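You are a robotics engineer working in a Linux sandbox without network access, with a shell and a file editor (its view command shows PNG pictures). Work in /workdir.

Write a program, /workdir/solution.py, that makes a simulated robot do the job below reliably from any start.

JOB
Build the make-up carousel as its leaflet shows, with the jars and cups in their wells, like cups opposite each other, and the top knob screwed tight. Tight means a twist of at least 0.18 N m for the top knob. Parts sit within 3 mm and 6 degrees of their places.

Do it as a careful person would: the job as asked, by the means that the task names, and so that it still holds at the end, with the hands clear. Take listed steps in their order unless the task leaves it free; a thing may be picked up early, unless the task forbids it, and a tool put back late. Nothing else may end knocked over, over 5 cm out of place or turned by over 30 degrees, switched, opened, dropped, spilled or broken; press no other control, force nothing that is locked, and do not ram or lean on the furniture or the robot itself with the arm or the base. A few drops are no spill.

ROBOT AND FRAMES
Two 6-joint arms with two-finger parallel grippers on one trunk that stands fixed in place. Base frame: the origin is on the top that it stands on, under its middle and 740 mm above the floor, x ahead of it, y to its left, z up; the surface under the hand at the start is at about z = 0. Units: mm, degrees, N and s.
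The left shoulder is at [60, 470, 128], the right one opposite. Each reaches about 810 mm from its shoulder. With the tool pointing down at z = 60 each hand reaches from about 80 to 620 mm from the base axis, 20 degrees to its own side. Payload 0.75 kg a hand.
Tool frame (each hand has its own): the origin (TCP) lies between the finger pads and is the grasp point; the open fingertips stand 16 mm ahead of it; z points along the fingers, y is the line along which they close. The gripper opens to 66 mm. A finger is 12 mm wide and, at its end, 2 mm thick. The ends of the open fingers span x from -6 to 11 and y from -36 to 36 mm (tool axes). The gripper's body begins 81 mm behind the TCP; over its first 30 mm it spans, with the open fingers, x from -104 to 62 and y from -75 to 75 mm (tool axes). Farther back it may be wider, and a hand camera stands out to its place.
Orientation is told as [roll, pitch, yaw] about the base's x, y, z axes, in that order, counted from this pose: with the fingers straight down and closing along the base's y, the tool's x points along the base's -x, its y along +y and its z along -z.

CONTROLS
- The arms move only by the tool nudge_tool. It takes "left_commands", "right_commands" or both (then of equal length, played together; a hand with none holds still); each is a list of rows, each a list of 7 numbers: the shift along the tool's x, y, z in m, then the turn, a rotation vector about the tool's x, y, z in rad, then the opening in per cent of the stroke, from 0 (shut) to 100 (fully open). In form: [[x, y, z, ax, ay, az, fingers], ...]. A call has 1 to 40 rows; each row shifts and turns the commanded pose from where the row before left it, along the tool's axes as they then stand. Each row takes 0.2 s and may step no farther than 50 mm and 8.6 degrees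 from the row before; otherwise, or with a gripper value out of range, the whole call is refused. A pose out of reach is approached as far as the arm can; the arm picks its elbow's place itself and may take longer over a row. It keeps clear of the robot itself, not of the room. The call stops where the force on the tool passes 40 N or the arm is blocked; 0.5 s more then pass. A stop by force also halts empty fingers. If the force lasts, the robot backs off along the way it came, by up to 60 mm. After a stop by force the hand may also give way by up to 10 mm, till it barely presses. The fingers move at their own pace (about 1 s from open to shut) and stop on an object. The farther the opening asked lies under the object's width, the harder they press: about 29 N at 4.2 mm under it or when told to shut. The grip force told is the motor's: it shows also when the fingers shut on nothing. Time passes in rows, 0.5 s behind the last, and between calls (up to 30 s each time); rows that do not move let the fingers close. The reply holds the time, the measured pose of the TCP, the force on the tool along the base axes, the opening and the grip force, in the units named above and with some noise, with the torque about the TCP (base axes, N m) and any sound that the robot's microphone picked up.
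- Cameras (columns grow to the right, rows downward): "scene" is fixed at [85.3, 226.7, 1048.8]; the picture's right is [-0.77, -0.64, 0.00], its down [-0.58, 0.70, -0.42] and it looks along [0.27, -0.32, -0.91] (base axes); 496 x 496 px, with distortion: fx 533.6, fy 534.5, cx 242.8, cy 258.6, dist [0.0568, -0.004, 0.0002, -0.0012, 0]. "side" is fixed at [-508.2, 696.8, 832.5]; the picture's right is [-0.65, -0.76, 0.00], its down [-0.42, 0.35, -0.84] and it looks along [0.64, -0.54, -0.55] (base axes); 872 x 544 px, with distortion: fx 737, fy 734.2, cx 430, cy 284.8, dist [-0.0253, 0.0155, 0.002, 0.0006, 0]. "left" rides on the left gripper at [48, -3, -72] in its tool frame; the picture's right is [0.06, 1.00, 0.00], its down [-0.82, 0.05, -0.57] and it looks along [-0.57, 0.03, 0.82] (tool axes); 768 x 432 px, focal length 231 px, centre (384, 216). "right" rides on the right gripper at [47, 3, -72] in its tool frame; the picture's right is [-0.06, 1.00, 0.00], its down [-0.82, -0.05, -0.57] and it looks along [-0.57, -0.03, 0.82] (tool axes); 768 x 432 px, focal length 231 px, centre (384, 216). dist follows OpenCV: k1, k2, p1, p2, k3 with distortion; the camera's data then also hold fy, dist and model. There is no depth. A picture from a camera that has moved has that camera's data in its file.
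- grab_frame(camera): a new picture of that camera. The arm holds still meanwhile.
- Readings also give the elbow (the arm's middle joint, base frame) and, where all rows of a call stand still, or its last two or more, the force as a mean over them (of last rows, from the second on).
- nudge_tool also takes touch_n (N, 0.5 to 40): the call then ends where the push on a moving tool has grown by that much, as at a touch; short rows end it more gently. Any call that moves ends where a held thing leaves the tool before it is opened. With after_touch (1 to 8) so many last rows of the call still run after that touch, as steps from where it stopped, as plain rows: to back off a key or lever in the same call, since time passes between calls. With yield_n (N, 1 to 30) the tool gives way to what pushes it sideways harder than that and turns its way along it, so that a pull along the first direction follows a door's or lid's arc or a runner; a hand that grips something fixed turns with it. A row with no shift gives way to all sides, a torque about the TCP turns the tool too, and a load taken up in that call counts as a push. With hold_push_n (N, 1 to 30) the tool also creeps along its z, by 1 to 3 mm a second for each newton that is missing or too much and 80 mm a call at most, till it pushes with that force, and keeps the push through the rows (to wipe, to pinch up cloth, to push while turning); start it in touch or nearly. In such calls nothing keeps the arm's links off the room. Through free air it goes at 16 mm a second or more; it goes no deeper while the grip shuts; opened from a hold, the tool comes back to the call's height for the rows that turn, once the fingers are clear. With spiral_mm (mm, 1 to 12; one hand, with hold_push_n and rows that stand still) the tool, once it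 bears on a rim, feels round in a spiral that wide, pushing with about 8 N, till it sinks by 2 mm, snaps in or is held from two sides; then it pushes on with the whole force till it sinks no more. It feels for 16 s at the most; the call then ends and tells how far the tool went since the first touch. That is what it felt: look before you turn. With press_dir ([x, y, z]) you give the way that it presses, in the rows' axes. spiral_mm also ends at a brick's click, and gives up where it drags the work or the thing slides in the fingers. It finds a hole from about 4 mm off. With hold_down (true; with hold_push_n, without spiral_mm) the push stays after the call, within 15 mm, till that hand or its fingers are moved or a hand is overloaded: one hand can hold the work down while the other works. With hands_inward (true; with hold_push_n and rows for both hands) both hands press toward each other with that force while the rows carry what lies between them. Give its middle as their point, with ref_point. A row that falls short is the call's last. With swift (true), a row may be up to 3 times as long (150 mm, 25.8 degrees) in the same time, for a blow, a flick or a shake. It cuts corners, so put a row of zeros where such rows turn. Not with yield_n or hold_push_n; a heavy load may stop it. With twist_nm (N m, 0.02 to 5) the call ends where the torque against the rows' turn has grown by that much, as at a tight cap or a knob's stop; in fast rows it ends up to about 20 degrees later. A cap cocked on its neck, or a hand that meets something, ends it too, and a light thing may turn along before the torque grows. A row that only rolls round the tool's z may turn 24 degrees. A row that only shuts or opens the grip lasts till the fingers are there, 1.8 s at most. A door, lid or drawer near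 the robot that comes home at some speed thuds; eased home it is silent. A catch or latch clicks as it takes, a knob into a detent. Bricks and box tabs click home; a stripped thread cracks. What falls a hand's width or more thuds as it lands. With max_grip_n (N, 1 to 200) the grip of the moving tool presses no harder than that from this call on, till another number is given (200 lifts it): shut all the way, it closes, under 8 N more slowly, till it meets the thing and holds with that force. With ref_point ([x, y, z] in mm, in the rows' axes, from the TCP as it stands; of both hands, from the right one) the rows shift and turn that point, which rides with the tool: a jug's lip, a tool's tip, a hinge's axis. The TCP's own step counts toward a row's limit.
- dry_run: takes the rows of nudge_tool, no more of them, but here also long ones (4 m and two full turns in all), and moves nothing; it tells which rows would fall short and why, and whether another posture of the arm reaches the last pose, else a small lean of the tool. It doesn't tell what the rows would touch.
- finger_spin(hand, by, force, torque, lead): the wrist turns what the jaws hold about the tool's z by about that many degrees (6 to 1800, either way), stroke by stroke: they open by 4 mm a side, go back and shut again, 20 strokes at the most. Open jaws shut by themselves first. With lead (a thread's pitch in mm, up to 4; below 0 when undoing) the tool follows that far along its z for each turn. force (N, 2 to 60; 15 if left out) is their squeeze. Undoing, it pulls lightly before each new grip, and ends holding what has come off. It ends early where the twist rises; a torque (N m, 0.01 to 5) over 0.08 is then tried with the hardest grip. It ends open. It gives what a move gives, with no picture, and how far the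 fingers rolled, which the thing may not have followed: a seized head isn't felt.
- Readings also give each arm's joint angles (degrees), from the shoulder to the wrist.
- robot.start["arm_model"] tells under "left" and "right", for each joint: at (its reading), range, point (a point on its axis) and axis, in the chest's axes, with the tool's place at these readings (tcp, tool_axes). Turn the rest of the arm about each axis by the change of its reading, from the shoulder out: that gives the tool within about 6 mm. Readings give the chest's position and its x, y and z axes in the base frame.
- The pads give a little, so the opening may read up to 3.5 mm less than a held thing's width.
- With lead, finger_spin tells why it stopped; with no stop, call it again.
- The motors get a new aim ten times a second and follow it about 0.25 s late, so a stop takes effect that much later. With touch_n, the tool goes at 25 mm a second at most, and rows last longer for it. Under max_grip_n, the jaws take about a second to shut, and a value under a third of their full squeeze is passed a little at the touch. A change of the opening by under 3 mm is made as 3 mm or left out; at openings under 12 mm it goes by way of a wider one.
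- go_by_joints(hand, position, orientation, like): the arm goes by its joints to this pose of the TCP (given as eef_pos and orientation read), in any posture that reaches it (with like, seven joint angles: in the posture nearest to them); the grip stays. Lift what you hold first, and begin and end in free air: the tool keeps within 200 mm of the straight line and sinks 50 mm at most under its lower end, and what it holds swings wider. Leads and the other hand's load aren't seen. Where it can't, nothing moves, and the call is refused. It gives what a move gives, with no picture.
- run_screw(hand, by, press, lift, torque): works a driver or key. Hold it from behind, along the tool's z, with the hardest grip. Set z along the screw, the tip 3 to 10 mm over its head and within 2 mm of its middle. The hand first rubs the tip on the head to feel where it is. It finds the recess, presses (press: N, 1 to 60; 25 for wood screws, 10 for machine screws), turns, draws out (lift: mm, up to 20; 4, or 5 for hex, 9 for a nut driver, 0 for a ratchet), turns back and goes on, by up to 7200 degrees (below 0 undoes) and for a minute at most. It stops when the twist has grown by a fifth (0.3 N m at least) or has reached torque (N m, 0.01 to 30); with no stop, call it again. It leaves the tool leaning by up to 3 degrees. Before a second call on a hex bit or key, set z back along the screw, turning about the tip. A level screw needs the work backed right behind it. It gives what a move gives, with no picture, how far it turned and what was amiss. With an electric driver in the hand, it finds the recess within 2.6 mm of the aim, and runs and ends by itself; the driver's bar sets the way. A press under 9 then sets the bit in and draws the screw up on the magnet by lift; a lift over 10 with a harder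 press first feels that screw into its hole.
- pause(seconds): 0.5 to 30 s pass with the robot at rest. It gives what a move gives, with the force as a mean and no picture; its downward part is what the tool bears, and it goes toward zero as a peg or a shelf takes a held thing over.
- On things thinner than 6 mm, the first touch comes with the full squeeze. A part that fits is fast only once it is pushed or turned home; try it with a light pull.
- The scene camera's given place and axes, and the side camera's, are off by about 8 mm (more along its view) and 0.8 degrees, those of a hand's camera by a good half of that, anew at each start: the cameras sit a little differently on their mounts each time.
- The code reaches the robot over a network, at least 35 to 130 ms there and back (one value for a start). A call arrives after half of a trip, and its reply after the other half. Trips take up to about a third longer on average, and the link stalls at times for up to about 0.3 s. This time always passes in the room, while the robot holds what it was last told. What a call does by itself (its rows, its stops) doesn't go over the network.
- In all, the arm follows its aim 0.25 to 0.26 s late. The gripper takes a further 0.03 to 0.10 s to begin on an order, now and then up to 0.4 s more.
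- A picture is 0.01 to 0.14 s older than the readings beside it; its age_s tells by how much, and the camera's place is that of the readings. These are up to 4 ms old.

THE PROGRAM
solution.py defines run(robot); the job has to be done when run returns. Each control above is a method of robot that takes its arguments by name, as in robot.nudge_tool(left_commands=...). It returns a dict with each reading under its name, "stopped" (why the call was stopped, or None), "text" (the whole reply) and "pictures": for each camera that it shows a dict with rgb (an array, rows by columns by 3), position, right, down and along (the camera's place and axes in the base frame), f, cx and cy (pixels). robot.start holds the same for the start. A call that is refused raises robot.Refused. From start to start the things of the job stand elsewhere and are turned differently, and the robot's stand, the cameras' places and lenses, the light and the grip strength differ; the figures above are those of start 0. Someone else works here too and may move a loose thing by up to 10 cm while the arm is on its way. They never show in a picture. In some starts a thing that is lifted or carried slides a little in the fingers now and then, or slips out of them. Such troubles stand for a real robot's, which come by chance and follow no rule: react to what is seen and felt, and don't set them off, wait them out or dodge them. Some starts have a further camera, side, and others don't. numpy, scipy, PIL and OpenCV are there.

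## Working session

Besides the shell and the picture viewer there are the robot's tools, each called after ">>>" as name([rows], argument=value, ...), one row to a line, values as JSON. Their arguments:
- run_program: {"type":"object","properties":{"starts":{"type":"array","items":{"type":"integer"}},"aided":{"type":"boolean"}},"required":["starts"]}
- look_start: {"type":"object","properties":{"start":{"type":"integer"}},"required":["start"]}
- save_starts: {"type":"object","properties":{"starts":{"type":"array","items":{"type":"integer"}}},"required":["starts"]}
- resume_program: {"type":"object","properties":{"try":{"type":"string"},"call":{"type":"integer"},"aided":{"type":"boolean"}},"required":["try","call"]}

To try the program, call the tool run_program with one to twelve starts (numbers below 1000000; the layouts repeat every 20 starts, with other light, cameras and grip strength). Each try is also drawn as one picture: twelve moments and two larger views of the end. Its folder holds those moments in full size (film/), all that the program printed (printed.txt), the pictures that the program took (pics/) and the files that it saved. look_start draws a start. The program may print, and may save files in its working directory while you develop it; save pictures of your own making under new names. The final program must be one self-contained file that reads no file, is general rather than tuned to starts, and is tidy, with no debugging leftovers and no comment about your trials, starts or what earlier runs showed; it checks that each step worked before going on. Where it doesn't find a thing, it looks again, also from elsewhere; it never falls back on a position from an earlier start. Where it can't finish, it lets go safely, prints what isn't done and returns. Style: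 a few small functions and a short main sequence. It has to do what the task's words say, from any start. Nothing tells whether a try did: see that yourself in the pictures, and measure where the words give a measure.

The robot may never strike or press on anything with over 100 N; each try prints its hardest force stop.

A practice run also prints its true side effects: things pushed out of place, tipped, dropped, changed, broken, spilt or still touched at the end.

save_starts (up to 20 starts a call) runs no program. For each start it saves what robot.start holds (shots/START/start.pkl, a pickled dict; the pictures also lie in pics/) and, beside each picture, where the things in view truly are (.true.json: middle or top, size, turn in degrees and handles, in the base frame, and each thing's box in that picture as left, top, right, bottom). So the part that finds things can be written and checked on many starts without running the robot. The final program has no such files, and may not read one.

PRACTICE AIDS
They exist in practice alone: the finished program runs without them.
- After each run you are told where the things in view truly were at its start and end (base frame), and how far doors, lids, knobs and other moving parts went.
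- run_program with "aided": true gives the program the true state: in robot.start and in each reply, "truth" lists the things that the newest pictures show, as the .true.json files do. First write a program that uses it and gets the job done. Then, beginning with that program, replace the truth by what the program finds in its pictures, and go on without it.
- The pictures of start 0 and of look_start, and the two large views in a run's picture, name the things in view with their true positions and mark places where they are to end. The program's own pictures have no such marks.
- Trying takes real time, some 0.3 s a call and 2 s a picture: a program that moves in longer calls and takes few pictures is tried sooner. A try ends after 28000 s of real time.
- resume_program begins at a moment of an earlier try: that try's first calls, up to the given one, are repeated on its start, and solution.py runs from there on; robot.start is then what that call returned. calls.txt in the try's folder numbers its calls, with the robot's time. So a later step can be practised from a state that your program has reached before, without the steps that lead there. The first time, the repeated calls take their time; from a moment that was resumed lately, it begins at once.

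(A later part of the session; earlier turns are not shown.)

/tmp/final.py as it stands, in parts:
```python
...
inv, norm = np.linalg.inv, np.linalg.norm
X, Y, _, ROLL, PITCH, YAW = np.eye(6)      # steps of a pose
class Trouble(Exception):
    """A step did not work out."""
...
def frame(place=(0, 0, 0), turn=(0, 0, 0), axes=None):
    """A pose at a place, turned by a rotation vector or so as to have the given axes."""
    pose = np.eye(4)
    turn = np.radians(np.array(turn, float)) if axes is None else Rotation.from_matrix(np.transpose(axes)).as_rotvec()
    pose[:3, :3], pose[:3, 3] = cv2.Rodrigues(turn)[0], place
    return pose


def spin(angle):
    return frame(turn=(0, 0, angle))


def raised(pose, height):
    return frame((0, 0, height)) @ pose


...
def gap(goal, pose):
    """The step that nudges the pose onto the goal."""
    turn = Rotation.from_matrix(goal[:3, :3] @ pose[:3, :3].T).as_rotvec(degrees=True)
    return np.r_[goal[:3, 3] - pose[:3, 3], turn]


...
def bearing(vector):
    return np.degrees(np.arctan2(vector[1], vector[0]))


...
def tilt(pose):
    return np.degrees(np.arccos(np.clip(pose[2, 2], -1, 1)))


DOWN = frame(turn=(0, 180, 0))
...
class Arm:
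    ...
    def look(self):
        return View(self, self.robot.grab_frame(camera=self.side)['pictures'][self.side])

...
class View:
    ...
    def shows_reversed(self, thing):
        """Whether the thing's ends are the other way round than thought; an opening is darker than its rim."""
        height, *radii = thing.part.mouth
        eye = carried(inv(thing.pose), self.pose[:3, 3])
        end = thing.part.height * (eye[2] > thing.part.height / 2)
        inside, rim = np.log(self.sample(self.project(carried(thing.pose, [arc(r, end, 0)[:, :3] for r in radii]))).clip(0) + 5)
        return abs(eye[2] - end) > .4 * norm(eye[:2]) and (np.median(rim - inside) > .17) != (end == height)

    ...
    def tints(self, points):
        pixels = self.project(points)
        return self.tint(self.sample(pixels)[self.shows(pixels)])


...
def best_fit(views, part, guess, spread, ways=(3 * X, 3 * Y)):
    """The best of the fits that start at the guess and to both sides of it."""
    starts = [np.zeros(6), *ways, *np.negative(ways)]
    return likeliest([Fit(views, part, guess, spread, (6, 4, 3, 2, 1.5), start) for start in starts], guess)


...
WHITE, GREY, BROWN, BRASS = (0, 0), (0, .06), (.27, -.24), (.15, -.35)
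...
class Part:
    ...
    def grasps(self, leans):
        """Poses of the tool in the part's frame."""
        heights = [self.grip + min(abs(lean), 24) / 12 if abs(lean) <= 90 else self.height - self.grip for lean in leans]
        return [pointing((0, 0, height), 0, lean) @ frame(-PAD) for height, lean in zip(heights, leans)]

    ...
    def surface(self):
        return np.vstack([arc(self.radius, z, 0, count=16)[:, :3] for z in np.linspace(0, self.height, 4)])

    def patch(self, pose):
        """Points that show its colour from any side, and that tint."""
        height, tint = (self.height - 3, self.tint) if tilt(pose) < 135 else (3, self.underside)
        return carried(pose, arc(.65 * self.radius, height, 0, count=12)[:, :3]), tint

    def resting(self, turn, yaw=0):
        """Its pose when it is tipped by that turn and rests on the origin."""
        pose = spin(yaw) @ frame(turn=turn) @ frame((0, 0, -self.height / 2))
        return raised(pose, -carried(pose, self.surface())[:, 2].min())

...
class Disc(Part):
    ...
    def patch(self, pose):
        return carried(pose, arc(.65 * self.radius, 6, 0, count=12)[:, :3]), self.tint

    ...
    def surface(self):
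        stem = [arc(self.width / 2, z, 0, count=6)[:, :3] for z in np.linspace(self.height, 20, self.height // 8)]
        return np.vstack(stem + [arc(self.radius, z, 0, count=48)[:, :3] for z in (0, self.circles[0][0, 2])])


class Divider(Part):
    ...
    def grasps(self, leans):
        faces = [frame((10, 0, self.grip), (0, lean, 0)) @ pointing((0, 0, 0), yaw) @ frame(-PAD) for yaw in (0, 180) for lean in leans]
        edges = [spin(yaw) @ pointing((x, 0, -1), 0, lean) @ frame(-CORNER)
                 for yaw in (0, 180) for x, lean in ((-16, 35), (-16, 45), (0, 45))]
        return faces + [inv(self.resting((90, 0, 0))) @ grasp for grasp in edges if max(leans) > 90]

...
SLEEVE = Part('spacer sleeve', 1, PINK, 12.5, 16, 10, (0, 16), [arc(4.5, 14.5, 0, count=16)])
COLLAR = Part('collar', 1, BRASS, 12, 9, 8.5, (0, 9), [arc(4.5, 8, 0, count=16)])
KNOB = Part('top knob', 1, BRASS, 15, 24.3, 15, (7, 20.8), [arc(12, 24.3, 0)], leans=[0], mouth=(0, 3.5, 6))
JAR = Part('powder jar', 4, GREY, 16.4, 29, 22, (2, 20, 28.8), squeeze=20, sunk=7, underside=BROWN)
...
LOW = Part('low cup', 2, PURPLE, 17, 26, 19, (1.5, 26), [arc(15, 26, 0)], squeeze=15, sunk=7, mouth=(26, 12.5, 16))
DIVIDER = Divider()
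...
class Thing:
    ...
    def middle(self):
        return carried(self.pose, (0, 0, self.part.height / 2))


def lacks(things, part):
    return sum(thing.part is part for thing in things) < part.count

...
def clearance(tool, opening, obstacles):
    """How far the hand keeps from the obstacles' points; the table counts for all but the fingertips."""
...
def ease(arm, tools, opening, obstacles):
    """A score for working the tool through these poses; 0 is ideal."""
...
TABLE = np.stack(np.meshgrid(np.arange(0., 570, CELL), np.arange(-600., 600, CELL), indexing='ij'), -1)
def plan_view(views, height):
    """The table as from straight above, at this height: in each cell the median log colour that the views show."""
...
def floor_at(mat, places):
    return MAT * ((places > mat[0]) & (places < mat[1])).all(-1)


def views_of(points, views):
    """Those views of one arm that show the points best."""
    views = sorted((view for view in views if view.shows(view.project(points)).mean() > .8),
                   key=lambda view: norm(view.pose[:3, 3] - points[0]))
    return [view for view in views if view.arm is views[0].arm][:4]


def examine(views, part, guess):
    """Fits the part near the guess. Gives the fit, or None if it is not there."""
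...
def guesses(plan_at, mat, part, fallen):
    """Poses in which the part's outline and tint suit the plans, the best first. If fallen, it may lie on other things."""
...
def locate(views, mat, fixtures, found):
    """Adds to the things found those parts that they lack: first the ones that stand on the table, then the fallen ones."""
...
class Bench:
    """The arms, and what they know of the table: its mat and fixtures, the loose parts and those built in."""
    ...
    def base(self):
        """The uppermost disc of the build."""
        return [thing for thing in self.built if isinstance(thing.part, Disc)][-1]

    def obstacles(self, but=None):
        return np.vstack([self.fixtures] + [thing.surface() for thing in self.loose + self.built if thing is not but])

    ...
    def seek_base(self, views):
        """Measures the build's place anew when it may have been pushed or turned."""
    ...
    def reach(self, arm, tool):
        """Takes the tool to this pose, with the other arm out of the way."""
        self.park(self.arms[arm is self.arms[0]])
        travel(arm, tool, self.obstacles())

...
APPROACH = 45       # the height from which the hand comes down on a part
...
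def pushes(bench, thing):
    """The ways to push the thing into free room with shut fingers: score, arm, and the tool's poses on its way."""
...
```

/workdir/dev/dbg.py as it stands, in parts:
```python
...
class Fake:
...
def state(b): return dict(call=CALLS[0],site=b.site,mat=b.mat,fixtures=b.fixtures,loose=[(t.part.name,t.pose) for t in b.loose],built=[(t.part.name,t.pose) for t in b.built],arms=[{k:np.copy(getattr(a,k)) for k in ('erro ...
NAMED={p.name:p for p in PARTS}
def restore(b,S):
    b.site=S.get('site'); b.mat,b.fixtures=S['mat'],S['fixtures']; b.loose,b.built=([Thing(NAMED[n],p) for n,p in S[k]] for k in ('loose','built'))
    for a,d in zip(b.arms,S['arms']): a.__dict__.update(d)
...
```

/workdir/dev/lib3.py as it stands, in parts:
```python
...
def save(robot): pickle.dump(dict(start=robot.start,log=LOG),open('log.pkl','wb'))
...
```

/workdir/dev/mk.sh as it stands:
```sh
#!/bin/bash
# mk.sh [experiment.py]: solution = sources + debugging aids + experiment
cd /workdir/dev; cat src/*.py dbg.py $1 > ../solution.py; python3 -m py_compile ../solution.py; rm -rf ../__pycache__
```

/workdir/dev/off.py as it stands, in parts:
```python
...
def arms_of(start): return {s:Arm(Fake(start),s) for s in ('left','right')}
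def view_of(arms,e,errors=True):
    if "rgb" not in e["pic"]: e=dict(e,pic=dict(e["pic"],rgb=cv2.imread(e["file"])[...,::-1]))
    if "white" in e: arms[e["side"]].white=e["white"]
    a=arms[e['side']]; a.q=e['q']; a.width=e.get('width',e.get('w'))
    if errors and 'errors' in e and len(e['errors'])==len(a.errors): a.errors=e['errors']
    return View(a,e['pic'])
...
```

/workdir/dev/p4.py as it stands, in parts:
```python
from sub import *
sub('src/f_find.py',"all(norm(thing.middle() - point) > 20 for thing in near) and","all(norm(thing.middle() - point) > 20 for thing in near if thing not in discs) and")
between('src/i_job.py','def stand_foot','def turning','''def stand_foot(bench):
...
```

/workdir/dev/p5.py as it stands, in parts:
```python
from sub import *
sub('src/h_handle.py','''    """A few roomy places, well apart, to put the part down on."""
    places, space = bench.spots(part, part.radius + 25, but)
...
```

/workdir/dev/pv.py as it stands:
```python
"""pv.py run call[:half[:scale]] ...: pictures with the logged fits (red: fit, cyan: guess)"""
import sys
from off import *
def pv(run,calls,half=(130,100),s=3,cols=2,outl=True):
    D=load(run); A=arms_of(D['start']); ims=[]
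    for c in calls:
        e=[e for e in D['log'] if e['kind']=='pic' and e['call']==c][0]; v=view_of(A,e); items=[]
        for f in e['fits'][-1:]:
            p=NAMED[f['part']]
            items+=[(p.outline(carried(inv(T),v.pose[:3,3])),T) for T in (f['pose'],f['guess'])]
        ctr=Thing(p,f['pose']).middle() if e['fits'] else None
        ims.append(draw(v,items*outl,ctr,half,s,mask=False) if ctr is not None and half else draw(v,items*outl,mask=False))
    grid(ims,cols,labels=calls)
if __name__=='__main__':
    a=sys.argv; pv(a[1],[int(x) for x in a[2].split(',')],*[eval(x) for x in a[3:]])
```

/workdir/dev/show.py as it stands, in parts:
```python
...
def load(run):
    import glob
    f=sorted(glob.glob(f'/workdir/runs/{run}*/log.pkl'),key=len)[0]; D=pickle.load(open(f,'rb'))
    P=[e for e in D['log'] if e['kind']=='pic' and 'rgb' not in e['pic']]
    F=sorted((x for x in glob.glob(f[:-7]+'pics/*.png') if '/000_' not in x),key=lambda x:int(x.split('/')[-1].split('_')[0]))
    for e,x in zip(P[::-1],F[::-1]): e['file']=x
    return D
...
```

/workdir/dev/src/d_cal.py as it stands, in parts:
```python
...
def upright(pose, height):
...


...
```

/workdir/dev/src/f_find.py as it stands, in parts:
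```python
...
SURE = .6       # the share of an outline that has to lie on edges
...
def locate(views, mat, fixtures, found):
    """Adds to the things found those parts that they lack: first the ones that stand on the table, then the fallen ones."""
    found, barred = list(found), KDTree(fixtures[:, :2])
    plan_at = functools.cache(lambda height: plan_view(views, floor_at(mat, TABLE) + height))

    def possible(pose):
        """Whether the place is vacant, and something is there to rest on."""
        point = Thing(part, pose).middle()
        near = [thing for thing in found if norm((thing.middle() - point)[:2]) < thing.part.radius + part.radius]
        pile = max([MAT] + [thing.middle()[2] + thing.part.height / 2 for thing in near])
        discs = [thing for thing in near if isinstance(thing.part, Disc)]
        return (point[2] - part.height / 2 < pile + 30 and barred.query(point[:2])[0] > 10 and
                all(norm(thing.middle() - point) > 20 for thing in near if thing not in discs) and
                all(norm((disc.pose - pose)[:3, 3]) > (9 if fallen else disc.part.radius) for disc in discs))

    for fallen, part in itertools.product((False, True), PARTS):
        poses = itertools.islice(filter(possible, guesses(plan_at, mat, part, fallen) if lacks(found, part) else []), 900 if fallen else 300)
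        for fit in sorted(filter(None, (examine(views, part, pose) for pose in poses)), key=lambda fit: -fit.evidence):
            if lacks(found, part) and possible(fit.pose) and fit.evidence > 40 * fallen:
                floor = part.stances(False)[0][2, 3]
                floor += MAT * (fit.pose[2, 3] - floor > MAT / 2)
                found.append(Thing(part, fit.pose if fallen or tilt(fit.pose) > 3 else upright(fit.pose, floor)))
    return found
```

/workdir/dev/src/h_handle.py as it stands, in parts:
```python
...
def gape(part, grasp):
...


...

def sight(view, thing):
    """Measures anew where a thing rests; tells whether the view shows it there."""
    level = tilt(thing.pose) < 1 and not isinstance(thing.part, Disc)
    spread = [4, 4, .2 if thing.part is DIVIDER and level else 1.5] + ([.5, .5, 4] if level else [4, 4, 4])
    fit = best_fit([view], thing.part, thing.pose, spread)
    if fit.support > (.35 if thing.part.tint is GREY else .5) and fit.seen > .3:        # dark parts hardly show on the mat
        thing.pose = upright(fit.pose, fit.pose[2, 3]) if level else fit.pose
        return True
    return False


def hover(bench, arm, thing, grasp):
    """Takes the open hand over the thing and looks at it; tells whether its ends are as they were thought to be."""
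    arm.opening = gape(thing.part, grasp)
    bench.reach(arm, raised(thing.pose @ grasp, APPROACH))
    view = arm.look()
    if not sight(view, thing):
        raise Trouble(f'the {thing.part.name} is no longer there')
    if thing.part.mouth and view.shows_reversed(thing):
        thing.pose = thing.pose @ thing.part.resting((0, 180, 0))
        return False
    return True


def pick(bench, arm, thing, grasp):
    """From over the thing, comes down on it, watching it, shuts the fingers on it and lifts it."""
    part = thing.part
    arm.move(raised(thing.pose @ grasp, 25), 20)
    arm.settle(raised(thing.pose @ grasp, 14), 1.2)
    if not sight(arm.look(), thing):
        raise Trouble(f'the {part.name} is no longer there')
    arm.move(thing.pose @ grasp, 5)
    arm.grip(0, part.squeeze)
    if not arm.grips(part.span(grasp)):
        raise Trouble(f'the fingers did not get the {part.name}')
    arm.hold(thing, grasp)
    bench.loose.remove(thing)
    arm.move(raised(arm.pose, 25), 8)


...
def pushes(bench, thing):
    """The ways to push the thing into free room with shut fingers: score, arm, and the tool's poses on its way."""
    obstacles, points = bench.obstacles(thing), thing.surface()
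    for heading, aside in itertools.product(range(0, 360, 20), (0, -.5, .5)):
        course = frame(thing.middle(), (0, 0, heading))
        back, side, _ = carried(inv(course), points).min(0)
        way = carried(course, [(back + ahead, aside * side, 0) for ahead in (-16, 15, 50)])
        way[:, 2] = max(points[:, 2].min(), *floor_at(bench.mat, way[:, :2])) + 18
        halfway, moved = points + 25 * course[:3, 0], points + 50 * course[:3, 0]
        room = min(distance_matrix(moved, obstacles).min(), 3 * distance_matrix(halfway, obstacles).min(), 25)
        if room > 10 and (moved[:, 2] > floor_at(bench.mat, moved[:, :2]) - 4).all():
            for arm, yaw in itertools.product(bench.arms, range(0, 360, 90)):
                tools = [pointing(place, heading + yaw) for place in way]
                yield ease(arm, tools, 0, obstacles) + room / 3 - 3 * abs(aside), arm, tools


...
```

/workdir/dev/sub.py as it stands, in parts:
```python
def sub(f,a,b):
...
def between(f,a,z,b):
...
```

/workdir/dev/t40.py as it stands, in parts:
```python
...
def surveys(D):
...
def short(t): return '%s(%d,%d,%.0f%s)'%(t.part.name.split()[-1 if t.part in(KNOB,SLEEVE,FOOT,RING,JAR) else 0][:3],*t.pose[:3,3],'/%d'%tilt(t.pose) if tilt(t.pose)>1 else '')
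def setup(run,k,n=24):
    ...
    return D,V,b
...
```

```bash
cd /workdir/runs; grep -n -A14 "sight #991 " 037_start115/printed.txt | cut -c1-170; grep -n -B8 -A14 "sight #1060 " 037_start119/printed.txt | cut -c1-170; cd ../dev;  python3 pv.py 037_start115 991 "(70,55)" 4 1; cp /tmp/m.png /tmp/m1.png; python3 pv.py 037_start119 1060 "(70,55)" 4 1; python3 -c "
from PIL import Image
a,b=Image.open('/tmp/m1.png'),Image.open('/tmp/m.png'); c=Image.new('RGB',(a.width*2,a.height)); c.paste(a,(0,0)); c.paste(b,(a.width,0)); c.save('/tmp/m.png')"
```

```text
432:   sight #991 [2.7 -4.1 -1.1 0.0 -0.1 0.0] 0.38 1.00
433-!! 2000#991 stroke: the top knob is not on the post
434-Trouble: the top knob is not on the post.
435-survey 14 pictures [244.5 -406.5] [523.5 430.5]
436-   base #1038 [0.0 0.0 0.0 -0.0 0.0 5.1] 0.82 0.34
437-   sight #1039 [-0.1 0.2 -0.3 0.0 -0.0 0.0] 0.95 1.00
438-   settle 1 [-0.2 -0.4 -1.2]
439-   grip 29.00 21.60
440- stroke 2.14 172.19 ft 0.32
441-   sight #1061 [2.3 -2.1 0.2 -0.1 0.2 -0.0] 0.82 1.00
442-   settle 1 [-0.0 -0.2 2.9]
443-   grip 29.10 21.90
444- stroke 2.13 172.40 ft 0.26
445-   sight #1084 [0.1 -1.4 -0.1 -0.2 0.1 0.0] 0.82 1.00
446-   settle 1 [-0.3 -0.3 3.2]
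410-   sight #1008 [0.1 -0.0 -0.7 0.1 0.1 -0.0] 0.91 1.00
411-   settle 5 [0.6 -0.3 2.6]
412-   grip 28.30 28.70
413- stroke 0.52 173.12 ft 0.06
414-   sight #1029 [-0.1 0.5 -0.4 0.1 0.1 0.0] 0.89 1.00
415-   settle 4 [0.4 0.3 1.1]
416-   grip 28.80 29.20
417- stroke 2.16 172.72 ft 0.37
418:   sight #1060 [-2.5 -0.5 3.3 0.0 0.1 0.0] 0.38 1.00
419-!! 2083#1060 stroke: the top knob is not on the post
420-Trouble: the top knob is not on the post.
421-survey 14 pictures [244.5 -499.5] [523.5 337.5]
422-   base #1108 [-0.2 -0.7 -0.2 -0.0 0.1 0.0] 0.89 0.32
423-   sight #1109 [0.3 -0.2 -0.6 0.0 0.0 -0.0] 0.92 1.00
424-   settle 1 [0.4 -0.6 -0.7]
425-   grip 28.30 29.20
426- stroke 2.65 172.09 ft 0.44
427-   sight #1122 [0.0 -0.4 -0.2 0.0 0.0 0.0] 0.96 1.00
428-The carousel is built and its knob is tight.
429-
430-
431-
432-......................................................................................................................................................................
```

```bash
cd /workdir/dev; cat > t75.py <<'E'
from t40 import *
D=load('041_start117'); S=surveys(D); print([(s[0]['call'],len(s)) for s in S])
for k,s in enumerate(S):
    if s[0]['call']<750: continue
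    D,V,b=setup('041_start117',k,99); b.seek_base(V)
    pose=b.base.pose@frame((0,0,42)); f=examine(V,COLLAR,pose)
    vs=views_of(COLLAR.patch(pose)[0],V)
    print(k,len(V),len(vs),f and (f.support,f.evidence,f.pose[:3,3]), np.median(np.vstack([v.tints(COLLAR.patch(pose)[0]) for v in vs]),0)*100)
    plan_at = functools.cache(lambda height: plan_view(V, floor_at(b.mat, TABLE) + height))
    g=guesses(plan_at,b.mat,COLLAR,True); print(len(g),[(i,p[:3,3]) for i,p in enumerate(g) if norm((p-pose)[:3,3])<12][:3])
E
time python3 t75.py
```

```text
[(14, 26), (311, 14), (543, 14), (680, 14), (765, 14), (811, 14), (864, 14), (908, 14)]
4 14 1 (np.float64(0.8604651162790697), np.float64(30.999999999999996), array([164.5,   3.4, 142.4])) [ 15.9 -23.8]
3540 [(324, array([171. ,   1.4, 135.6])), (989, array([171. ,   4.6, 135.6])), (1219, array([162. ,   7.4, 147.6]))]
5 14 1 (np.float64(0.8023255813953488), np.float64(26.0), array([164.2,   3. , 141.9])) [ 17.5 -21.6]
3459 [(10, array([162. ,   1.6, 147.6])), (13, array([162. ,   7.4, 147.6])), (15, array([162.,   3., 144.]))]
6 14 1 (np.float64(0.7906976744186046), np.float64(24.999999999999996), array([164.3,   3.2, 142.1])) [ 17.2 -19.9]
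3504 [(5, array([162. ,   4.4, 147.6])), (7, array([160.6,   3. , 147.6])), (8, array([162.,   3., 144.]))]
7 14 3 (np.float64(0.8258060892034603), np.float64(79.5), array([163.6,   3.9, 144.1])) [ 13.7 -26.4]
3312 [(3, array([162. ,   1.6, 147.6])), (7, array([162.,   3., 144.])), (22, array([162. ,   4.4, 147.6]))]
real	0m24.748s
user	0m23.309s
sys	0m0.505s
```

```bash
cd /workdir/dev; cat > t76.py <<'E'
from off import *
D=load('041_start119'); A=arms_of(D['start'])
for c in 485,489,536,539:
    e=[e for e in D['log'] if e['kind']=='pic' and e['call']==c][0]; v=view_of(A,e); g=e['fits'][-1]['guess']
    f=best_fit([v],JAR,g,[4,4,3,10,10,4],(10*ROLL,10*PITCH)); print(c,f.support,gap(f.pose,g))
    f=best_fit([v],JAR,f.pose,[4,4,3,10,10,4],(3*X,3*Y)); print('  ',f.support,gap(f.pose,g))
E
python3 t76.py
```

```text
485 0.6666666666666666 [  8.1   0.1   2.7  -2.1 -19.1  -0. ]
   0.75 [  8.4  -0.5   3.4  -2.3 -20.4   0. ]
489 0.5 [  6.1   1.1   1.9   3.2 -12.7   0. ]
   0.7564102564102564 [  8.4  -0.4   3.2   0.9 -19.8   0.3]
536 0.6666666666666666 [  7.4   1.4   1.3  -1.8 -18.3   0. ]
   0.7604166666666666 [  8.5  -0.6   3.6  -2.5 -21.1   0. ]
539 0.6410256410256411 [  7.    0.6   2.7  -1.3 -19.8  -0. ]
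   0.6794871794871795 [  7.4   0.2   3.5   1.6 -19.7  -0.3]
```

```bash
cd /workdir/dev; cat > t77.py <<'E'
from t40 import *
for run,call in (('041_start119',690),('041_start107',270),('041_start107',530),('041_start107',710)):
    D=load(run); S=surveys(D); k=[i for i,s in enumerate(S) if s[0]['call']<=call][-1]
    if len(S[k])==14 and k and S[k][0]['call']-S[k-1][-1]['call']<16: k-=1
    D,V,b=setup(run,k,99); b.seek_base(V)
    F=locate(V,b.mat,b.fixtures,b.built)
    if len(F)<19 and k+1<len(S): D,V,_=setup(run,k+1,99); F=locate(V,b.mat,b.fixtures,F)
    b.loose=F[len(b.built):]; print(run,k,*map(short,F),flush=True)
    pickle.dump(state(b),open(f'/tmp/st_{run}_{call}.pkl','wb'))
E
time python3 t77.py
```

```text
041_start119 4 foo(162,0,0) rin(162,-1,14) lar(162,0,24) div(174,-48,28) div(209,11,28) div(114,-12,28) div(150,48,28) jar(133,-47,28) jar(114,28,28) jar(209,-29,28) jar(191,47,28) sma(419,-228,8) tal(324,-187,8) tal(305,-390,8) low(290,-279,8) kno(282,-118,8) col(269,-20,8) low(246,-500,7/25)
041_start107 1 foo(165,-3,-0) rin(165,-4,14) lar(165,-4,24) div(214,-16,28) div(152,-52,28) sma(438,-189,8) div(498,-339,11) tal(331,-126,8) low(289,-186,8) low(166,-276,0) jar(282,141,8) jar(282,271,8) jar(204,317,0) jar(282,206,8) kno(295,-33,8) sle(427,416,8) col(282,40,8) div(240,-59,10/89) tal(226,-338,17/90)
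041_start107 4 foo(165,-4,0) rin(165,-4,14) lar(166,-4,24) div(157,-53,28) div(116,4,28) div(216,-12,28) sma(438,-189,8) tal(331,-126,8) low(167,-276,0) low(449,-41,8) jar(282,141,8) jar(282,205,8) jar(282,271,8) jar(205,317,0) kno(369,-48,8) sle(427,416,8) col(282,40,8) tal(227,-338,18/90) div(214,-66,6/88)
041_start107 8 foo(165,-3,-0) rin(165,-4,14) lar(166,-4,24) div(157,-53,28) div(116,5,28) div(216,-12,28) sma(438,-189,8) tal(331,-126,8) low(449,-41,8) low(166,-276,0) jar(282,271,8) jar(205,317,0) jar(281,141,8) jar(282,206,8) kno(368,-48,8) sle(427,416,8) col(282,40,8) div(109,16,1/25) tal(188,-334,15/87)
real	6m13.849s
user	5m56.308s
sys	0m2.111s
```

```bash
cd /workdir/dev; cat > t78.py <<'E'
from off import *
import glob,os
for d in sorted(glob.glob('/workdir/runs/03[79]_*')+glob.glob('/workdir/runs/041_*')):
    run=os.path.basename(d)
    try: D=load(run)
    except Exception as x: print(run,x); continue
    A=arms_of(D['start'])
    for e in D['log']:
        if e['kind']!='pic': continue
        for f0 in e['fits']:
            if f0['what']=='sight' and f0['support']<.6:
                v=view_of(A,e); p=NAMED[f0['part']]; pose=f0['pose']
                for _ in range(2): f=best_fit([v],p,pose,[4,4,3,10,10,4],(10*ROLL,10*PITCH)); pose=f.pose
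                print(run,e['call'],p.name,'%.2f -> %.2f'%(f0['support'],f.support),'tilt %.0f'%tilt(f0['guess']),gap(pose,f0['guess']),flush=True)
E
time python3 t78.py
```

```text
037_start112 110 bearing ring 0.14 -> 0.16 tilt 0 [-3.9  3.6 -0.5  7.3  5.  -0. ]
037_start113 139 large tier 0.14 -> 0.12 tilt 0 [ -1.3   2.9   2.   15.1 -15.2   6.4]
037_start115 127 bearing ring 0.48 -> 0.42 tilt 0 [ 1.4 -2.4 -6.5 -6.6 -6.6 -0.1]
037_start115 192 bearing ring 0.51 -> 0.49 tilt 0 [ 0.9 -0.4 -3.  -1.7 -1.6  0. ]
037_start115 991 top knob 0.38 -> 0.77 tilt 0 [ 5.4 -4.2 -0.5 -0.8  0.2 -0. ]
037_start119 465 powder jar 0.53 -> 0.79 tilt 0 [ 1.3 -2.4 -0.1 -5.3 -3.  -0.3]
037_start119 698 top knob 0.04 -> 0.08 tilt 0 [ 3.   4.   1.2 -6.4 11.2  0. ]
037_start119 1060 top knob 0.38 -> 0.86 tilt 0 [-6.   3.3 -0.6  0.4  0.8  0. ]
037_start122 233 divider 0.53 -> 0.68 tilt 0 [ 0.2  0.   2.9 11.6  0.4 -0.8]
039_start115 126 bearing ring 0.48 -> 0.52 tilt 0 [ 1.  -1.5 -6.  -9.6 -4.9  0.3]
039_start115 191 bearing ring 0.44 -> 0.53 tilt 0 [ 0.6 -1.4 -2.4 -6.3 -0.7  0. ]
039_start115 194 bearing ring 0.59 -> 0.72 tilt 0 [-0.1 -0.9 -1.7 -8.5 -5.2 -0.1]
039_start115 472 powder jar 0.08 -> 0.08 tilt 0 [-1.3  3.1  1.2 -0.1 -0.2  0. ]
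041_start102 683 powder jar 0.59 -> 0.84 tilt 89 [ 0.5  0.6 -1.4  0.1 -0.8  0. ]
041_start107 461 divider 0.57 -> 0.56 tilt 88 [ 1.8  0.3 -0.9  0.5 -2.7  0.3]
041_start107 637 divider 0.50 -> 0.51 tilt 89 [ 0.7  3.5 -0.7 -1.   0.1 -0. ]
041_start114 199 large tier 0.12 -> 0.13 tilt 0 [ -0.2  -4.4  -0.8  -3.4 -13.9   1.6]
041_start114 393 divider 0.23 -> 0.23 tilt 90 [-0.1 -2.3 -0.2  1.3  1.7 -1.4]
041_start114 481 divider 0.31 -> 0.29 tilt 90 [ 2.1 -1.1  0.3 -5.1  3.4 -4.7]
041_start114 582 divider 0.12 -> 0.18 tilt 89 [ 2.6 -1.9 -1.3  1.8 -8.  -4.2]
041_start114 738 divider 0.26 -> 0.50 tilt 90 [-2.9 -2.3  1.5  8.4 -4.4  1.1]
041_start117 302 powder jar 0.14 -> 0.29 tilt 0 [ 4.6  2.4 -1.1 -3.4  1.4 -0. ]
041_start117 801 collar 0.17 -> 0.20 tilt 33 [-2.7  0.1  0.8  0.1 -0.4  0. ]
041_start117 852 collar 0.56 -> 0.53 tilt 71 [-0.6 -0.3 -0.5  0.   3.5 -0.2]
041_start117 899 collar 0.38 -> 0.37 tilt 35 [ 1.2  2.8  2.7  5.1 -6.7 -1.1]
041_start119 485 powder jar 0.37 -> 0.76 tilt 0 [  8.4  -0.4   3.4  -2.3 -20.4   0. ]
041_start119 489 powder jar 0.35 -> 0.59 tilt 0 [  7.8  -1.8   3.5  -2.9 -18.7  -1.1]
041_start119 536 powder jar 0.40 -> 0.79 tilt 0 [  8.   -0.2   4.    0.6 -19.1  -0.3]
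041_start119 539 powder jar 0.31 -> 0.65 tilt 0 [  7.3   0.7   3.1   2.  -19.5   0.4]
real	0m3.788s
user	0m3.471s
sys	0m0.242s
```

```bash
cd /workdir/dev; cat > t79.py <<'E'
from t40 import *
run='041_start119'
D=load(run); b=Bench(Fake(D['start'])); restore(b,pickle.load(open(f'/tmp/st_{run}_690.pkl','rb')))
_,V,_=setup(run,6,99)
F=[f for yaw in range(0,360,20) if (f:=examine(V,SLEEVE,frame((218,13,28))@SLEEVE.resting((0,90,0),yaw)))]
f=max(F,key=lambda f:f.evidence); t=Thing(SLEEVE,f.pose); print(f.support,f.evidence,short(t),t.middle(),f.pose[:3,2]*100)
b.loose.append(t); pickle.dump(state(b),open(f'/tmp/st_{run}_690b.pkl','wb'))
ob=b.obstacles(t)
for extra in 24,14,10,7,5:
    W=[(ease(a,[t.pose@spin(s)@g,raised(t.pose@spin(s)@g,APPROACH)],25+extra,ob),a.side,round(tilt(g@DOWN)),s,round(tilt(t.pose@spin(s)@g@DOWN))) for a in b.arms for g in SLEEVE.grasps(range(-150,151,15)) for s in SLEEVE.spins]
    print(extra,sorted([w for w in W if w[0]>-np.inf],reverse=True)[:4])
    print('  clear',sorted([(round(clearance(t.pose@spin(s)@g,25+extra,ob),1),round(tilt(g@DOWN)),s) for g in SLEEVE.grasps(range(-150,151,15)) for s in SLEEVE.spins if tilt(t.pose@spin(s)@g@DOWN)<62],reverse=True)[:5])
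E
time python3 t79.py
```

```text
0.6081081081081081 16.000000000000007 sle(230,5,37/106) [228.3  12.9  34.3] [-23.3  92.7 -29.2]
24 []
  clear [(np.float64(-0.8), 105, 240), (np.float64(-0.8), 105, 60), (np.float64(-0.9), 90, 240), (np.float64(-1.1), 75, 220), (np.float64(-1.1), 75, 40)]
14 []
  clear [(np.float64(-1.5), 75, 220), (np.float64(-1.5), 75, 40), (np.float64(-1.7), 105, 240), (np.float64(-1.7), 105, 60), (np.float64(-1.8), 150, 200)]
10 []
  clear [(np.float64(-0.6), 75, 220), (np.float64(-0.6), 75, 40), (np.float64(-2.1), 150, 220), (np.float64(-2.1), 150, 200), (np.float64(-2.1), 150, 40)]
7 []
  clear [(np.float64(-1.1), 75, 220), (np.float64(-1.1), 75, 40), (np.float64(-1.8), 150, 220), (np.float64(-1.8), 150, 40), (np.float64(-2.0), 135, 220)]
5 []
  clear [(np.float64(-1.4), 75, 220), (np.float64(-1.4), 75, 40), (np.float64(-1.8), 150, 220), (np.float64(-1.8), 150, 40), (np.float64(-2.0), 135, 220)]
real	0m4.400s
user	0m4.243s
sys	0m0.086s
```

```bash
cd /workdir/dev; cat > t79.py <<'E'
from t40 import *
run='041_start119'
D=load(run); b=Bench(Fake(D['start'])); restore(b,pickle.load(open(f'/tmp/st_{run}_690.pkl','rb')))
print([(s[0]['call'],len(s)) for s in surveys(D)])
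F=[]
for k in 5,6,7:
  _,V,_=setup(run,k,99)
  F+=[f for yaw in range(0,360,20) for y in (3,9) if (f:=examine(V,SLEEVE,frame((224,y,28))@SLEEVE.resting((0,90,0),yaw)))]
for f in sorted(F,key=lambda f:-f.evidence)[:4]: t=Thing(SLEEVE,f.pose); print(f.support,f.evidence,short(t),t.middle(),f.pose[:3,2]*100)
f=max(F,key=lambda f:f.evidence); t=Thing(SLEEVE,f.pose)
b.loose.append(t); pickle.dump(state(b),open(f'/tmp/st_{run}_690b.pkl','wb'))
B=list(b.built)
for gone in [None]+[x for x in B[3:] if norm(x.surface()-t.middle(),axis=1).min()<40]:
  b.built=[x for x in B if x is not gone]; ob=b.obstacles(t); print('without',gone and short(gone))
  for extra in 24,7:
    W=[(round(ease(a,[t.pose@spin(s)@g,raised(t.pose@spin(s)@g,APPROACH)],25+extra,ob),1),a.side,round(tilt(g@DOWN)),s,round(tilt(t.pose@spin(s)@g@DOWN))) for a in b.arms for g in SLEEVE.grasps(range(-150,151,15)) for s in SLEEVE.spins]
    print(extra,sorted([w for w in W if w[0]>-np.inf],reverse=True)[:2])
    print('  clear',sorted([(float(round(clearance(t.pose@spin(s)@g,25+extra,ob),1)),round(tilt(g@DOWN)),s) for g in SLEEVE.grasps(range(-150,151,15)) for s in SLEEVE.spins if tilt(t.pose@spin(s)@g@DOWN)<62],reverse=True)[:5])
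E
time python3 t79.py
```

```text
[(14, 26), (102, 14), (498, 14), (548, 14), (645, 14), (683, 14), (742, 14), (782, 14), (820, 14), (858, 14), (898, 14), (938, 14), (978, 14), (1016, 14), (1056, 14), (1094, 14), (1132, 14)]
0.8636636636636636 124.0 sle(225,13,41/90) [227.3   5.8  40.8] [ 25.2 -96.8  -0. ]
0.8539682539682539 108.0 sle(225,13,41/89) [227.3   5.8  40.7] [ 25.2 -96.8   0.4]
0.8539682539682539 108.0 sle(225,13,41/89) [227.3   5.8  40.7] [ 25.1 -96.8   0.9]
0.848015873015873 107.0 sle(225,13,41/89) [227.3   5.8  40.7] [ 25.2 -96.8   0.5]
without None
24 []
  clear [(-0.4, 45, 140), (-0.9, 60, 320), (-0.9, 60, 140), (-1.1, 45, 340), (-1.1, 45, 160)]
7 []
  clear [(-0.8, 60, 180), (-0.8, 60, 0), (-1.2, 90, 320), (-1.2, 90, 140), (-1.3, 75, 320)]
without div(209,11,28)
24 []
  clear [(0.5, 120, 340), (0.5, 120, 160), (0.5, 105, 340), (0.5, 105, 160), (-0.4, 45, 140)]
7 []
  clear [(-0.3, 120, 180), (-0.3, 120, 0), (-0.8, 60, 180), (-0.8, 60, 0), (-1.2, 90, 320)]
without jar(209,-29,28)
24 []
  clear [(0.8, 45, 200), (0.8, 45, 20), (0.6, 60, 20), (-0.4, 75, 0), (-0.4, 45, 340)]
7 [(np.float64(-37.0), 'right', 60, 20, 35)]
  clear [(1.7, 60, 20), (1.0, 45, 200), (1.0, 45, 20), (0.4, 75, 0), (0.4, 60, 180)]
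without jar(191,47,28)
24 []
  clear [(-0.4, 45, 140), (-0.9, 60, 320), (-0.9, 60, 140), (-1.1, 45, 340), (-1.1, 45, 160)]
7 []
  clear [(-0.8, 60, 180), (-0.8, 60, 0), (-1.2, 90, 320), (-1.2, 90, 140), (-1.3, 75, 320)]
real	0m23.569s
user	0m22.874s
sys	0m0.160s
```

```bash
cd /workdir/dev; cat > t80.py <<'E'
from t40 import *
run='041_start107'
D=load(run); b=Bench(Fake(D['start']))
for call in 270,530:
  restore(b,pickle.load(open(f'/tmp/st_{run}_{call}.pkl','rb')))
  for t in b.loose:
    if t.part is KNOB: t.pose=frame((368,-47,8))
    if t.part is LOW and t.pose[1,3]>-200: t.pose=frame((449,-41,8))
  t=[t for t in b.loose if t.part is DIVIDER and tilt(t.pose)>60][0]; print(short(t),t.middle(),t.pose[:3,0]*100,t.pose[:3,2]*100,b.mat)
  t0=time.time(); P=sorted(pushes(b,t),key=lambda p:-p[0]); print(len(P),round(time.time()-t0))
  for s,arm,T in P[:6]: print('  ',round(s,1),arm.side,T[0][:3,3],T[-1][:3,3],round(bearing(-T[0][:,0])),round(tilt(T[0]@DOWN)))
E
time python3 t80.py
```

```text
div(240,-59,10/89) [253.3 -74.8   9.8] [78.6 61.8  0.9] [ 61.8 -78.6   0.9] (array([ 247.5, -406.5]), array([526.5, 430.5]))
216 2
   5.8 right [295.4 -33.8  26. ] [262.4 -90.9  26. ] 60 0
   4.5 right [295.4 -33.8  26. ] [262.4 -90.9  26. ] -30 0
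   4.3 right [282.1 -23.1  26. ] [270.6 -88.1  26. ] 80 0
   3.7 right [295.4 -33.8  26. ] [262.4 -90.9  26. ] 150 0
   3.0 right [ 220.  -116.6   26. ] [270.5 -74.1  26. ] 40 0
   2.3 right [ 220.  -116.6   26. ] [270.5 -74.1  26. ] -50 0
div(214,-66,6/88) [217.5 -86.3   6.1] [98.2 13.6 13. ] [ 13.4 -99.1   2.7] (array([ 247.5, -406.5]), array([526.5, 430.5]))
120 1
   -1.1 right [272.6 -63.5  26. ] [ 222. -106.   26.] 40 0
   -3.8 right [272.6 -63.5  26. ] [ 222. -106.   26.] -140 0
   -6.2 right [272.6 -63.5  26. ] [ 222. -106.   26.] -50 0
   -inf left [261.  -49.8  26. ] [210.5 -92.2  26. ] -140 0
   -inf left [261.  -49.8  26. ] [210.5 -92.2  26. ] -50 0
   -inf left [261.  -49.8  26. ] [210.5 -92.2  26. ] 40 0
real	0m3.558s
user	0m3.205s
sys	0m0.324s
```

```bash
cd /workdir/dev; cat sub.py; python3 - <<'E'
from sub import *
sub('h_handle','''        room = min(distance_matrix(moved, obstacles).min(), 3 * distance_matrix(halfway, obstacles).min(), 25)
''','''        room = min(distance_matrix(moved[:, :2], obstacles[:, :2]).min(), 4 * distance_matrix(halfway, obstacles).min(), 50)
''') if False else None
E
```

```text
def sub(f,a,b):
    f='/workdir/dev/'+f; s=open(f).read(); assert s.count(a)==1,(f,a,s.count(a)); open(f,'w').write(s.replace(a,b))
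def between(f,a,z,b):
    f='/workdir/dev/'+f; s=open(f).read(); assert s.count(a)==1,(f,a,s.count(a)); i=s.index(a); j=s.index(z,i+1) if z else len(s); open(f,'w').write(s[:i]+b+s[j:])
```

```bash
cd /workdir/dev; python3 - <<'E'
from sub import *
sub('src/h_handle.py','''        room = min(distance_matrix(moved, obstacles).min(), 3 * distance_matrix(halfway, obstacles).min(), 25)
''','''        room = min(distance_matrix(moved[:, :2], obstacles[:, :2]).min(), 4 * distance_matrix(halfway, obstacles).min(), 50)
''')
between('src/h_handle.py','def sight(view, thing):','def pick(','''def sight(view, thing):
    """Measures anew where a thing rests; tells whether the view shows it there."""
    part, level = thing.part, tilt(thing.pose) < 1 and not isinstance(thing.part, Disc)
    spread = [4, 4, .2 if part is DIVIDER and level else 1.5] + ([.5, .5, 4] if level else [4, 4, 4])
    fit = freer = best_fit([view], part, thing.pose, spread)
    for _ in range(2 * int(fit.support < SURE)):        # it may lean on the mat's edge
        freer = best_fit([view], part, freer.pose, [4, 4, 3, 10, 10, 4], (10 * ROLL, 10 * PITCH))
    if freer.support > max(fit.support + .2, .7):
        fit, level = freer, level and tilt(freer.pose) < 8
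    if shown := fit.support > (.35 if part.tint is GREY else .5) and fit.seen > .3:     # dark parts hardly show on the mat
        thing.pose = upright(fit.pose, fit.pose[2, 3]) if level else fit.pose
    return shown


def hover(bench, arm, thing, grasp):
    """Takes the open hand over the thing and looks at it; tells whether it is turned as it was thought to be."""
    arm.opening = gape(thing.part, grasp)
    bench.reach(arm, raised(thing.pose @ grasp, APPROACH))
    view, thought = arm.look(), thing.pose
    if not sight(view, thing):
        raise Trouble(f'the {thing.part.name} is no longer there')
    if thing.part.mouth and view.shows_reversed(thing):
        thing.pose = thing.pose @ thing.part.resting((0, 180, 0))
    return norm(gap(thing.pose, thought)[3:]) < 15


''')
sub('src/f_find.py','''        poses = itertools.islice(filter(possible, guesses(plan_at, mat, part, fallen) if lacks(found, part) else []), 900 if fallen else 300)
        for fit in sorted(filter(None, (examine(views, part, pose) for pose in poses)), key=lambda fit: -fit.evidence):
''','''        poses = filter(possible, guesses(plan_at, mat, part, fallen) if lacks(found, part) else [])
        fits = [examine(views, part, pose) for pose in itertools.islice(poses, 900 if fallen else 300)]
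        for fit in sorted(filter(None, fits), key=lambda fit: -fit.evidence):
''')
E
python3 t80.py; cat src/d_cal.py
```

```text
div(240,-59,10/89) [253.3 -74.8   9.8] [78.6 61.8  0.9] [ 61.8 -78.6   0.9] (array([ 247.5, -406.5]), array([526.5, 430.5]))
144 1
   6.0 right [282.1 -23.1  26. ] [270.6 -88.1  26. ] 80 0
   4.6 right [295.4 -33.8  26. ] [262.4 -90.9  26. ] 60 0
   3.3 right [295.4 -33.8  26. ] [262.4 -90.9  26. ] -30 0
   2.4 right [295.4 -33.8  26. ] [262.4 -90.9  26. ] 150 0
   -1.8 right [282.1 -23.1  26. ] [270.6 -88.1  26. ] -10 0
   -3.3 right [282.1 -23.1  26. ] [270.6 -88.1  26. ] -100 0
div(214,-66,6/88) [217.5 -86.3   6.1] [98.2 13.6 13. ] [ 13.4 -99.1   2.7] (array([ 247.5, -406.5]), array([526.5, 430.5]))
96 1
   -inf left [244.3 -39.9  18. ] [211.3 -97.   18. ] -120 0
   -inf left [244.3 -39.9  18. ] [211.3 -97.   18. ] -30 0
   -inf left [244.3 -39.9  18. ] [211.3 -97.   18. ] 60 0
   -inf left [244.3 -39.9  18. ] [211.3 -97.   18. ] 150 0
   -inf right [244.3 -39.9  18. ] [211.3 -97.   18. ] -120 0
   -inf right [244.3 -39.9  18. ] [211.3 -97.   18. ] -30 0

# ---------------------------------------------------------------- learning the arms' errors

MAT = 8     # height of the mat that the parts lie on


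def upright(pose, height):
    return frame((*pose[:2, 3], height), (0, 0, bearing(pose[:, 0])))


def calibrate(arms, sightings):
    """Fits the arms' errors to sightings (fits) of tiers that stand still on the mat.
    Gives the tiers' poses and the typical miss."""
    things = {fit.part: upright(fit.pose, MAT) for fit in sightings}
    size, unsteadiness = len(ERROR_SPREAD), np.diag([.2] * 3 + [.07] * 3) ** 2
    seen = [inv(fit.view.pose) @ fit.pose @ spin(90 * round(bearing((inv(fit.pose) @ things[fit.part])[:, 0]) / 90))
            for fit in sightings]
    prior = np.r_[np.tile(1 / ERROR_SPREAD ** 2, len(arms)), np.full(3 * len(things), 1e-4)]
    for sweep in range(6):
        normal = np.diag(prior)
        gradient = prior * np.r_[np.ravel([arm.errors for arm in arms]), np.zeros(3 * len(things))]
        for fit, relative in zip(sightings, seen):
            arm, thing = fit.view.arm, len(arms) * size + 3 * list(things).index(fit.part)
            miss, *varied = (gap(arm.camera(fit.view.q, arm.errors + change) @ relative, things[fit.part])
                             for change in .01 * np.eye(size + 1, size, -1))
            jacobian = np.zeros((6, len(prior)))
            jacobian[:, arms.index(arm) * size:][:, :size] = (varied - miss).T / .01
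            jacobian[[0, 1, 5], [thing, thing + 1, thing + 2]] = -1
            weight = fit.information @ inv(np.eye(6) + unsteadiness @ fit.information)
            weight /= 1 + (sweep > 1) * (miss @ weight @ miss) / 16
            normal, gradient = normal + jacobian.T @ weight @ jacobian, gradient + jacobian.T @ weight @ miss
        step = -np.linalg.solve(normal, gradient)
        for arm, change in zip(arms, step[:len(arms) * size].reshape(-1, size)):
            arm.errors = arm.errors + change
        for part, (east, north, turn) in zip(list(things), step[len(arms) * size:].reshape(-1, 3)):
            things[part] = nudged(things[part], np.array([east, north, 0, 0, 0, turn]))
    for fit, relative in zip(sightings, seen):
        fit.view.place()
        fit.pose = fit.view.pose @ relative
    return things, np.percentile([norm((fit.pose - things[fit.part])[:3, 3]) for fit in sightings], 70)
```

```bash
cd /workdir/dev; python3 - <<'E'
from sub import *
sub('src/h_handle.py','''        room = min(distance_matrix(moved[:, :2], obstacles[:, :2]).min(), 4 * distance_matrix(halfway, obstacles).min(), 50)
''','''        room = min(distance_matrix(moved, obstacles).min(), 3 * distance_matrix(halfway, obstacles).min(), 25)
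''')
E
diff -r src src_bak9; cat > t81.py <<'E'
from off import *
import glob,os
G=globals(); import off; off.__dict__['say']=lambda *a:None
n=0
for d in sorted(glob.glob('/workdir/runs/037_*')+glob.glob('/workdir/runs/041_start119')):
    run=os.path.basename(d); D=load(run); A=arms_of(D['start'])
    for e in D['log']:
        if e['kind']!='pic': continue
        for f0 in e['fits']:
            if f0['what']=='sight':
                v=view_of(A,e); t=Thing(NAMED[f0['part']],f0['guess']); ok=sight(v,t); n+=1
                if not ok or norm(gap(t.pose,f0['guess'])[3:])>6 or norm((t.pose-f0['pose'])[:3,3])>1: print(run,e['call'],t.part.name,ok,'%.2f'%f0['support'],gap(t.pose,f0['guess']),flush=True)
print(n)
E
time python3 t81.py
```

```text
diff -r src/f_find.py src_bak9/f_find.py
127,129c127,128
<         poses = filter(possible, guesses(plan_at, mat, part, fallen) if lacks(found, part) else [])
<         fits = [examine(views, part, pose) for pose in itertools.islice(poses, 900 if fallen else 300)]
<         for fit in sorted(filter(None, fits), key=lambda fit: -fit.evidence):
---
>         poses = itertools.islice(filter(possible, guesses(plan_at, mat, part, fallen) if lacks(found, part) else []), 900 if fallen else 300)
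>         for fit in sorted(filter(None, (examine(views, part, pose) for pose in poses)), key=lambda fit: -fit.evidence):
diff -r src/h_handle.py src_bak9/h_handle.py
36,43c36,39
<     part, level = thing.part, tilt(thing.pose) < 1 and not isinstance(thing.part, Disc)
<     spread = [4, 4, .2 if part is DIVIDER and level else 1.5] + ([.5, .5, 4] if level else [4, 4, 4])
<     fit = freer = best_fit([view], part, thing.pose, spread)
<     for _ in range(2 * int(fit.support < SURE)):        # it may lean on the mat's edge
<         freer = best_fit([view], part, freer.pose, [4, 4, 3, 10, 10, 4], (10 * ROLL, 10 * PITCH))
<     if freer.support > max(fit.support + .2, .7):
<         fit, level = freer, level and tilt(freer.pose) < 8
<     if shown := fit.support > (.35 if part.tint is GREY else .5) and fit.seen > .3:     # dark parts hardly show on the mat
---
>     level = tilt(thing.pose) < 1 and not isinstance(thing.part, Disc)
>     spread = [4, 4, .2 if thing.part is DIVIDER and level else 1.5] + ([.5, .5, 4] if level else [4, 4, 4])
>     fit = best_fit([view], thing.part, thing.pose, spread)
>     if fit.support > (.35 if thing.part.tint is GREY else .5) and fit.seen > .3:        # dark parts hardly show on the mat
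45c41,42
<     return shown
---
>         return True
>     return False
49c46
<     """Takes the open hand over the thing and looks at it; tells whether it is turned as it was thought to be."""
---
>     """Takes the open hand over the thing and looks at it; tells whether its ends are as they were thought to be."""
52c49
<     view, thought = arm.look(), thing.pose
---
>     view = arm.look()
57c54,55
<     return norm(gap(thing.pose, thought)[3:]) < 15
---
>         return False
>     return True
037_start112 110 bearing ring False 0.14 [0. 0. 0. 0. 0. 0.]
037_start113 139 large tier False 0.14 [0. 0. 0. 0. 0. 0.]
037_start115 991 top knob True 0.38 [ 5.4 -4.2 -0.5  0.   0.   0. ]
037_start119 465 powder jar True 0.53 [ 1.3 -2.4 -0.1  0.   0.  -0.1]
037_start119 698 top knob False 0.04 [0. 0. 0. 0. 0. 0.]
037_start119 1060 top knob True 0.38 [-6.   3.3 -0.6  0.   0.   0. ]
041_start119 485 powder jar True 0.37 [  8.4  -0.4   3.4  -2.3 -20.4   0. ]
041_start119 489 powder jar False 0.35 [0. 0. 0. 0. 0. 0.]
041_start119 536 powder jar True 0.40 [  8.   -0.2   4.    0.6 -19.1  -0.3]
041_start119 539 powder jar False 0.31 [0. 0. 0. 0. 0. 0.]
730
real	0m41.250s
user	0m34.332s
sys	0m0.928s
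```

```bash
cd /workdir/dev; cp -r src src_bak10; ./mk.sh; wc -l ../solution.py
```

```text
1667 ../solution.py
```

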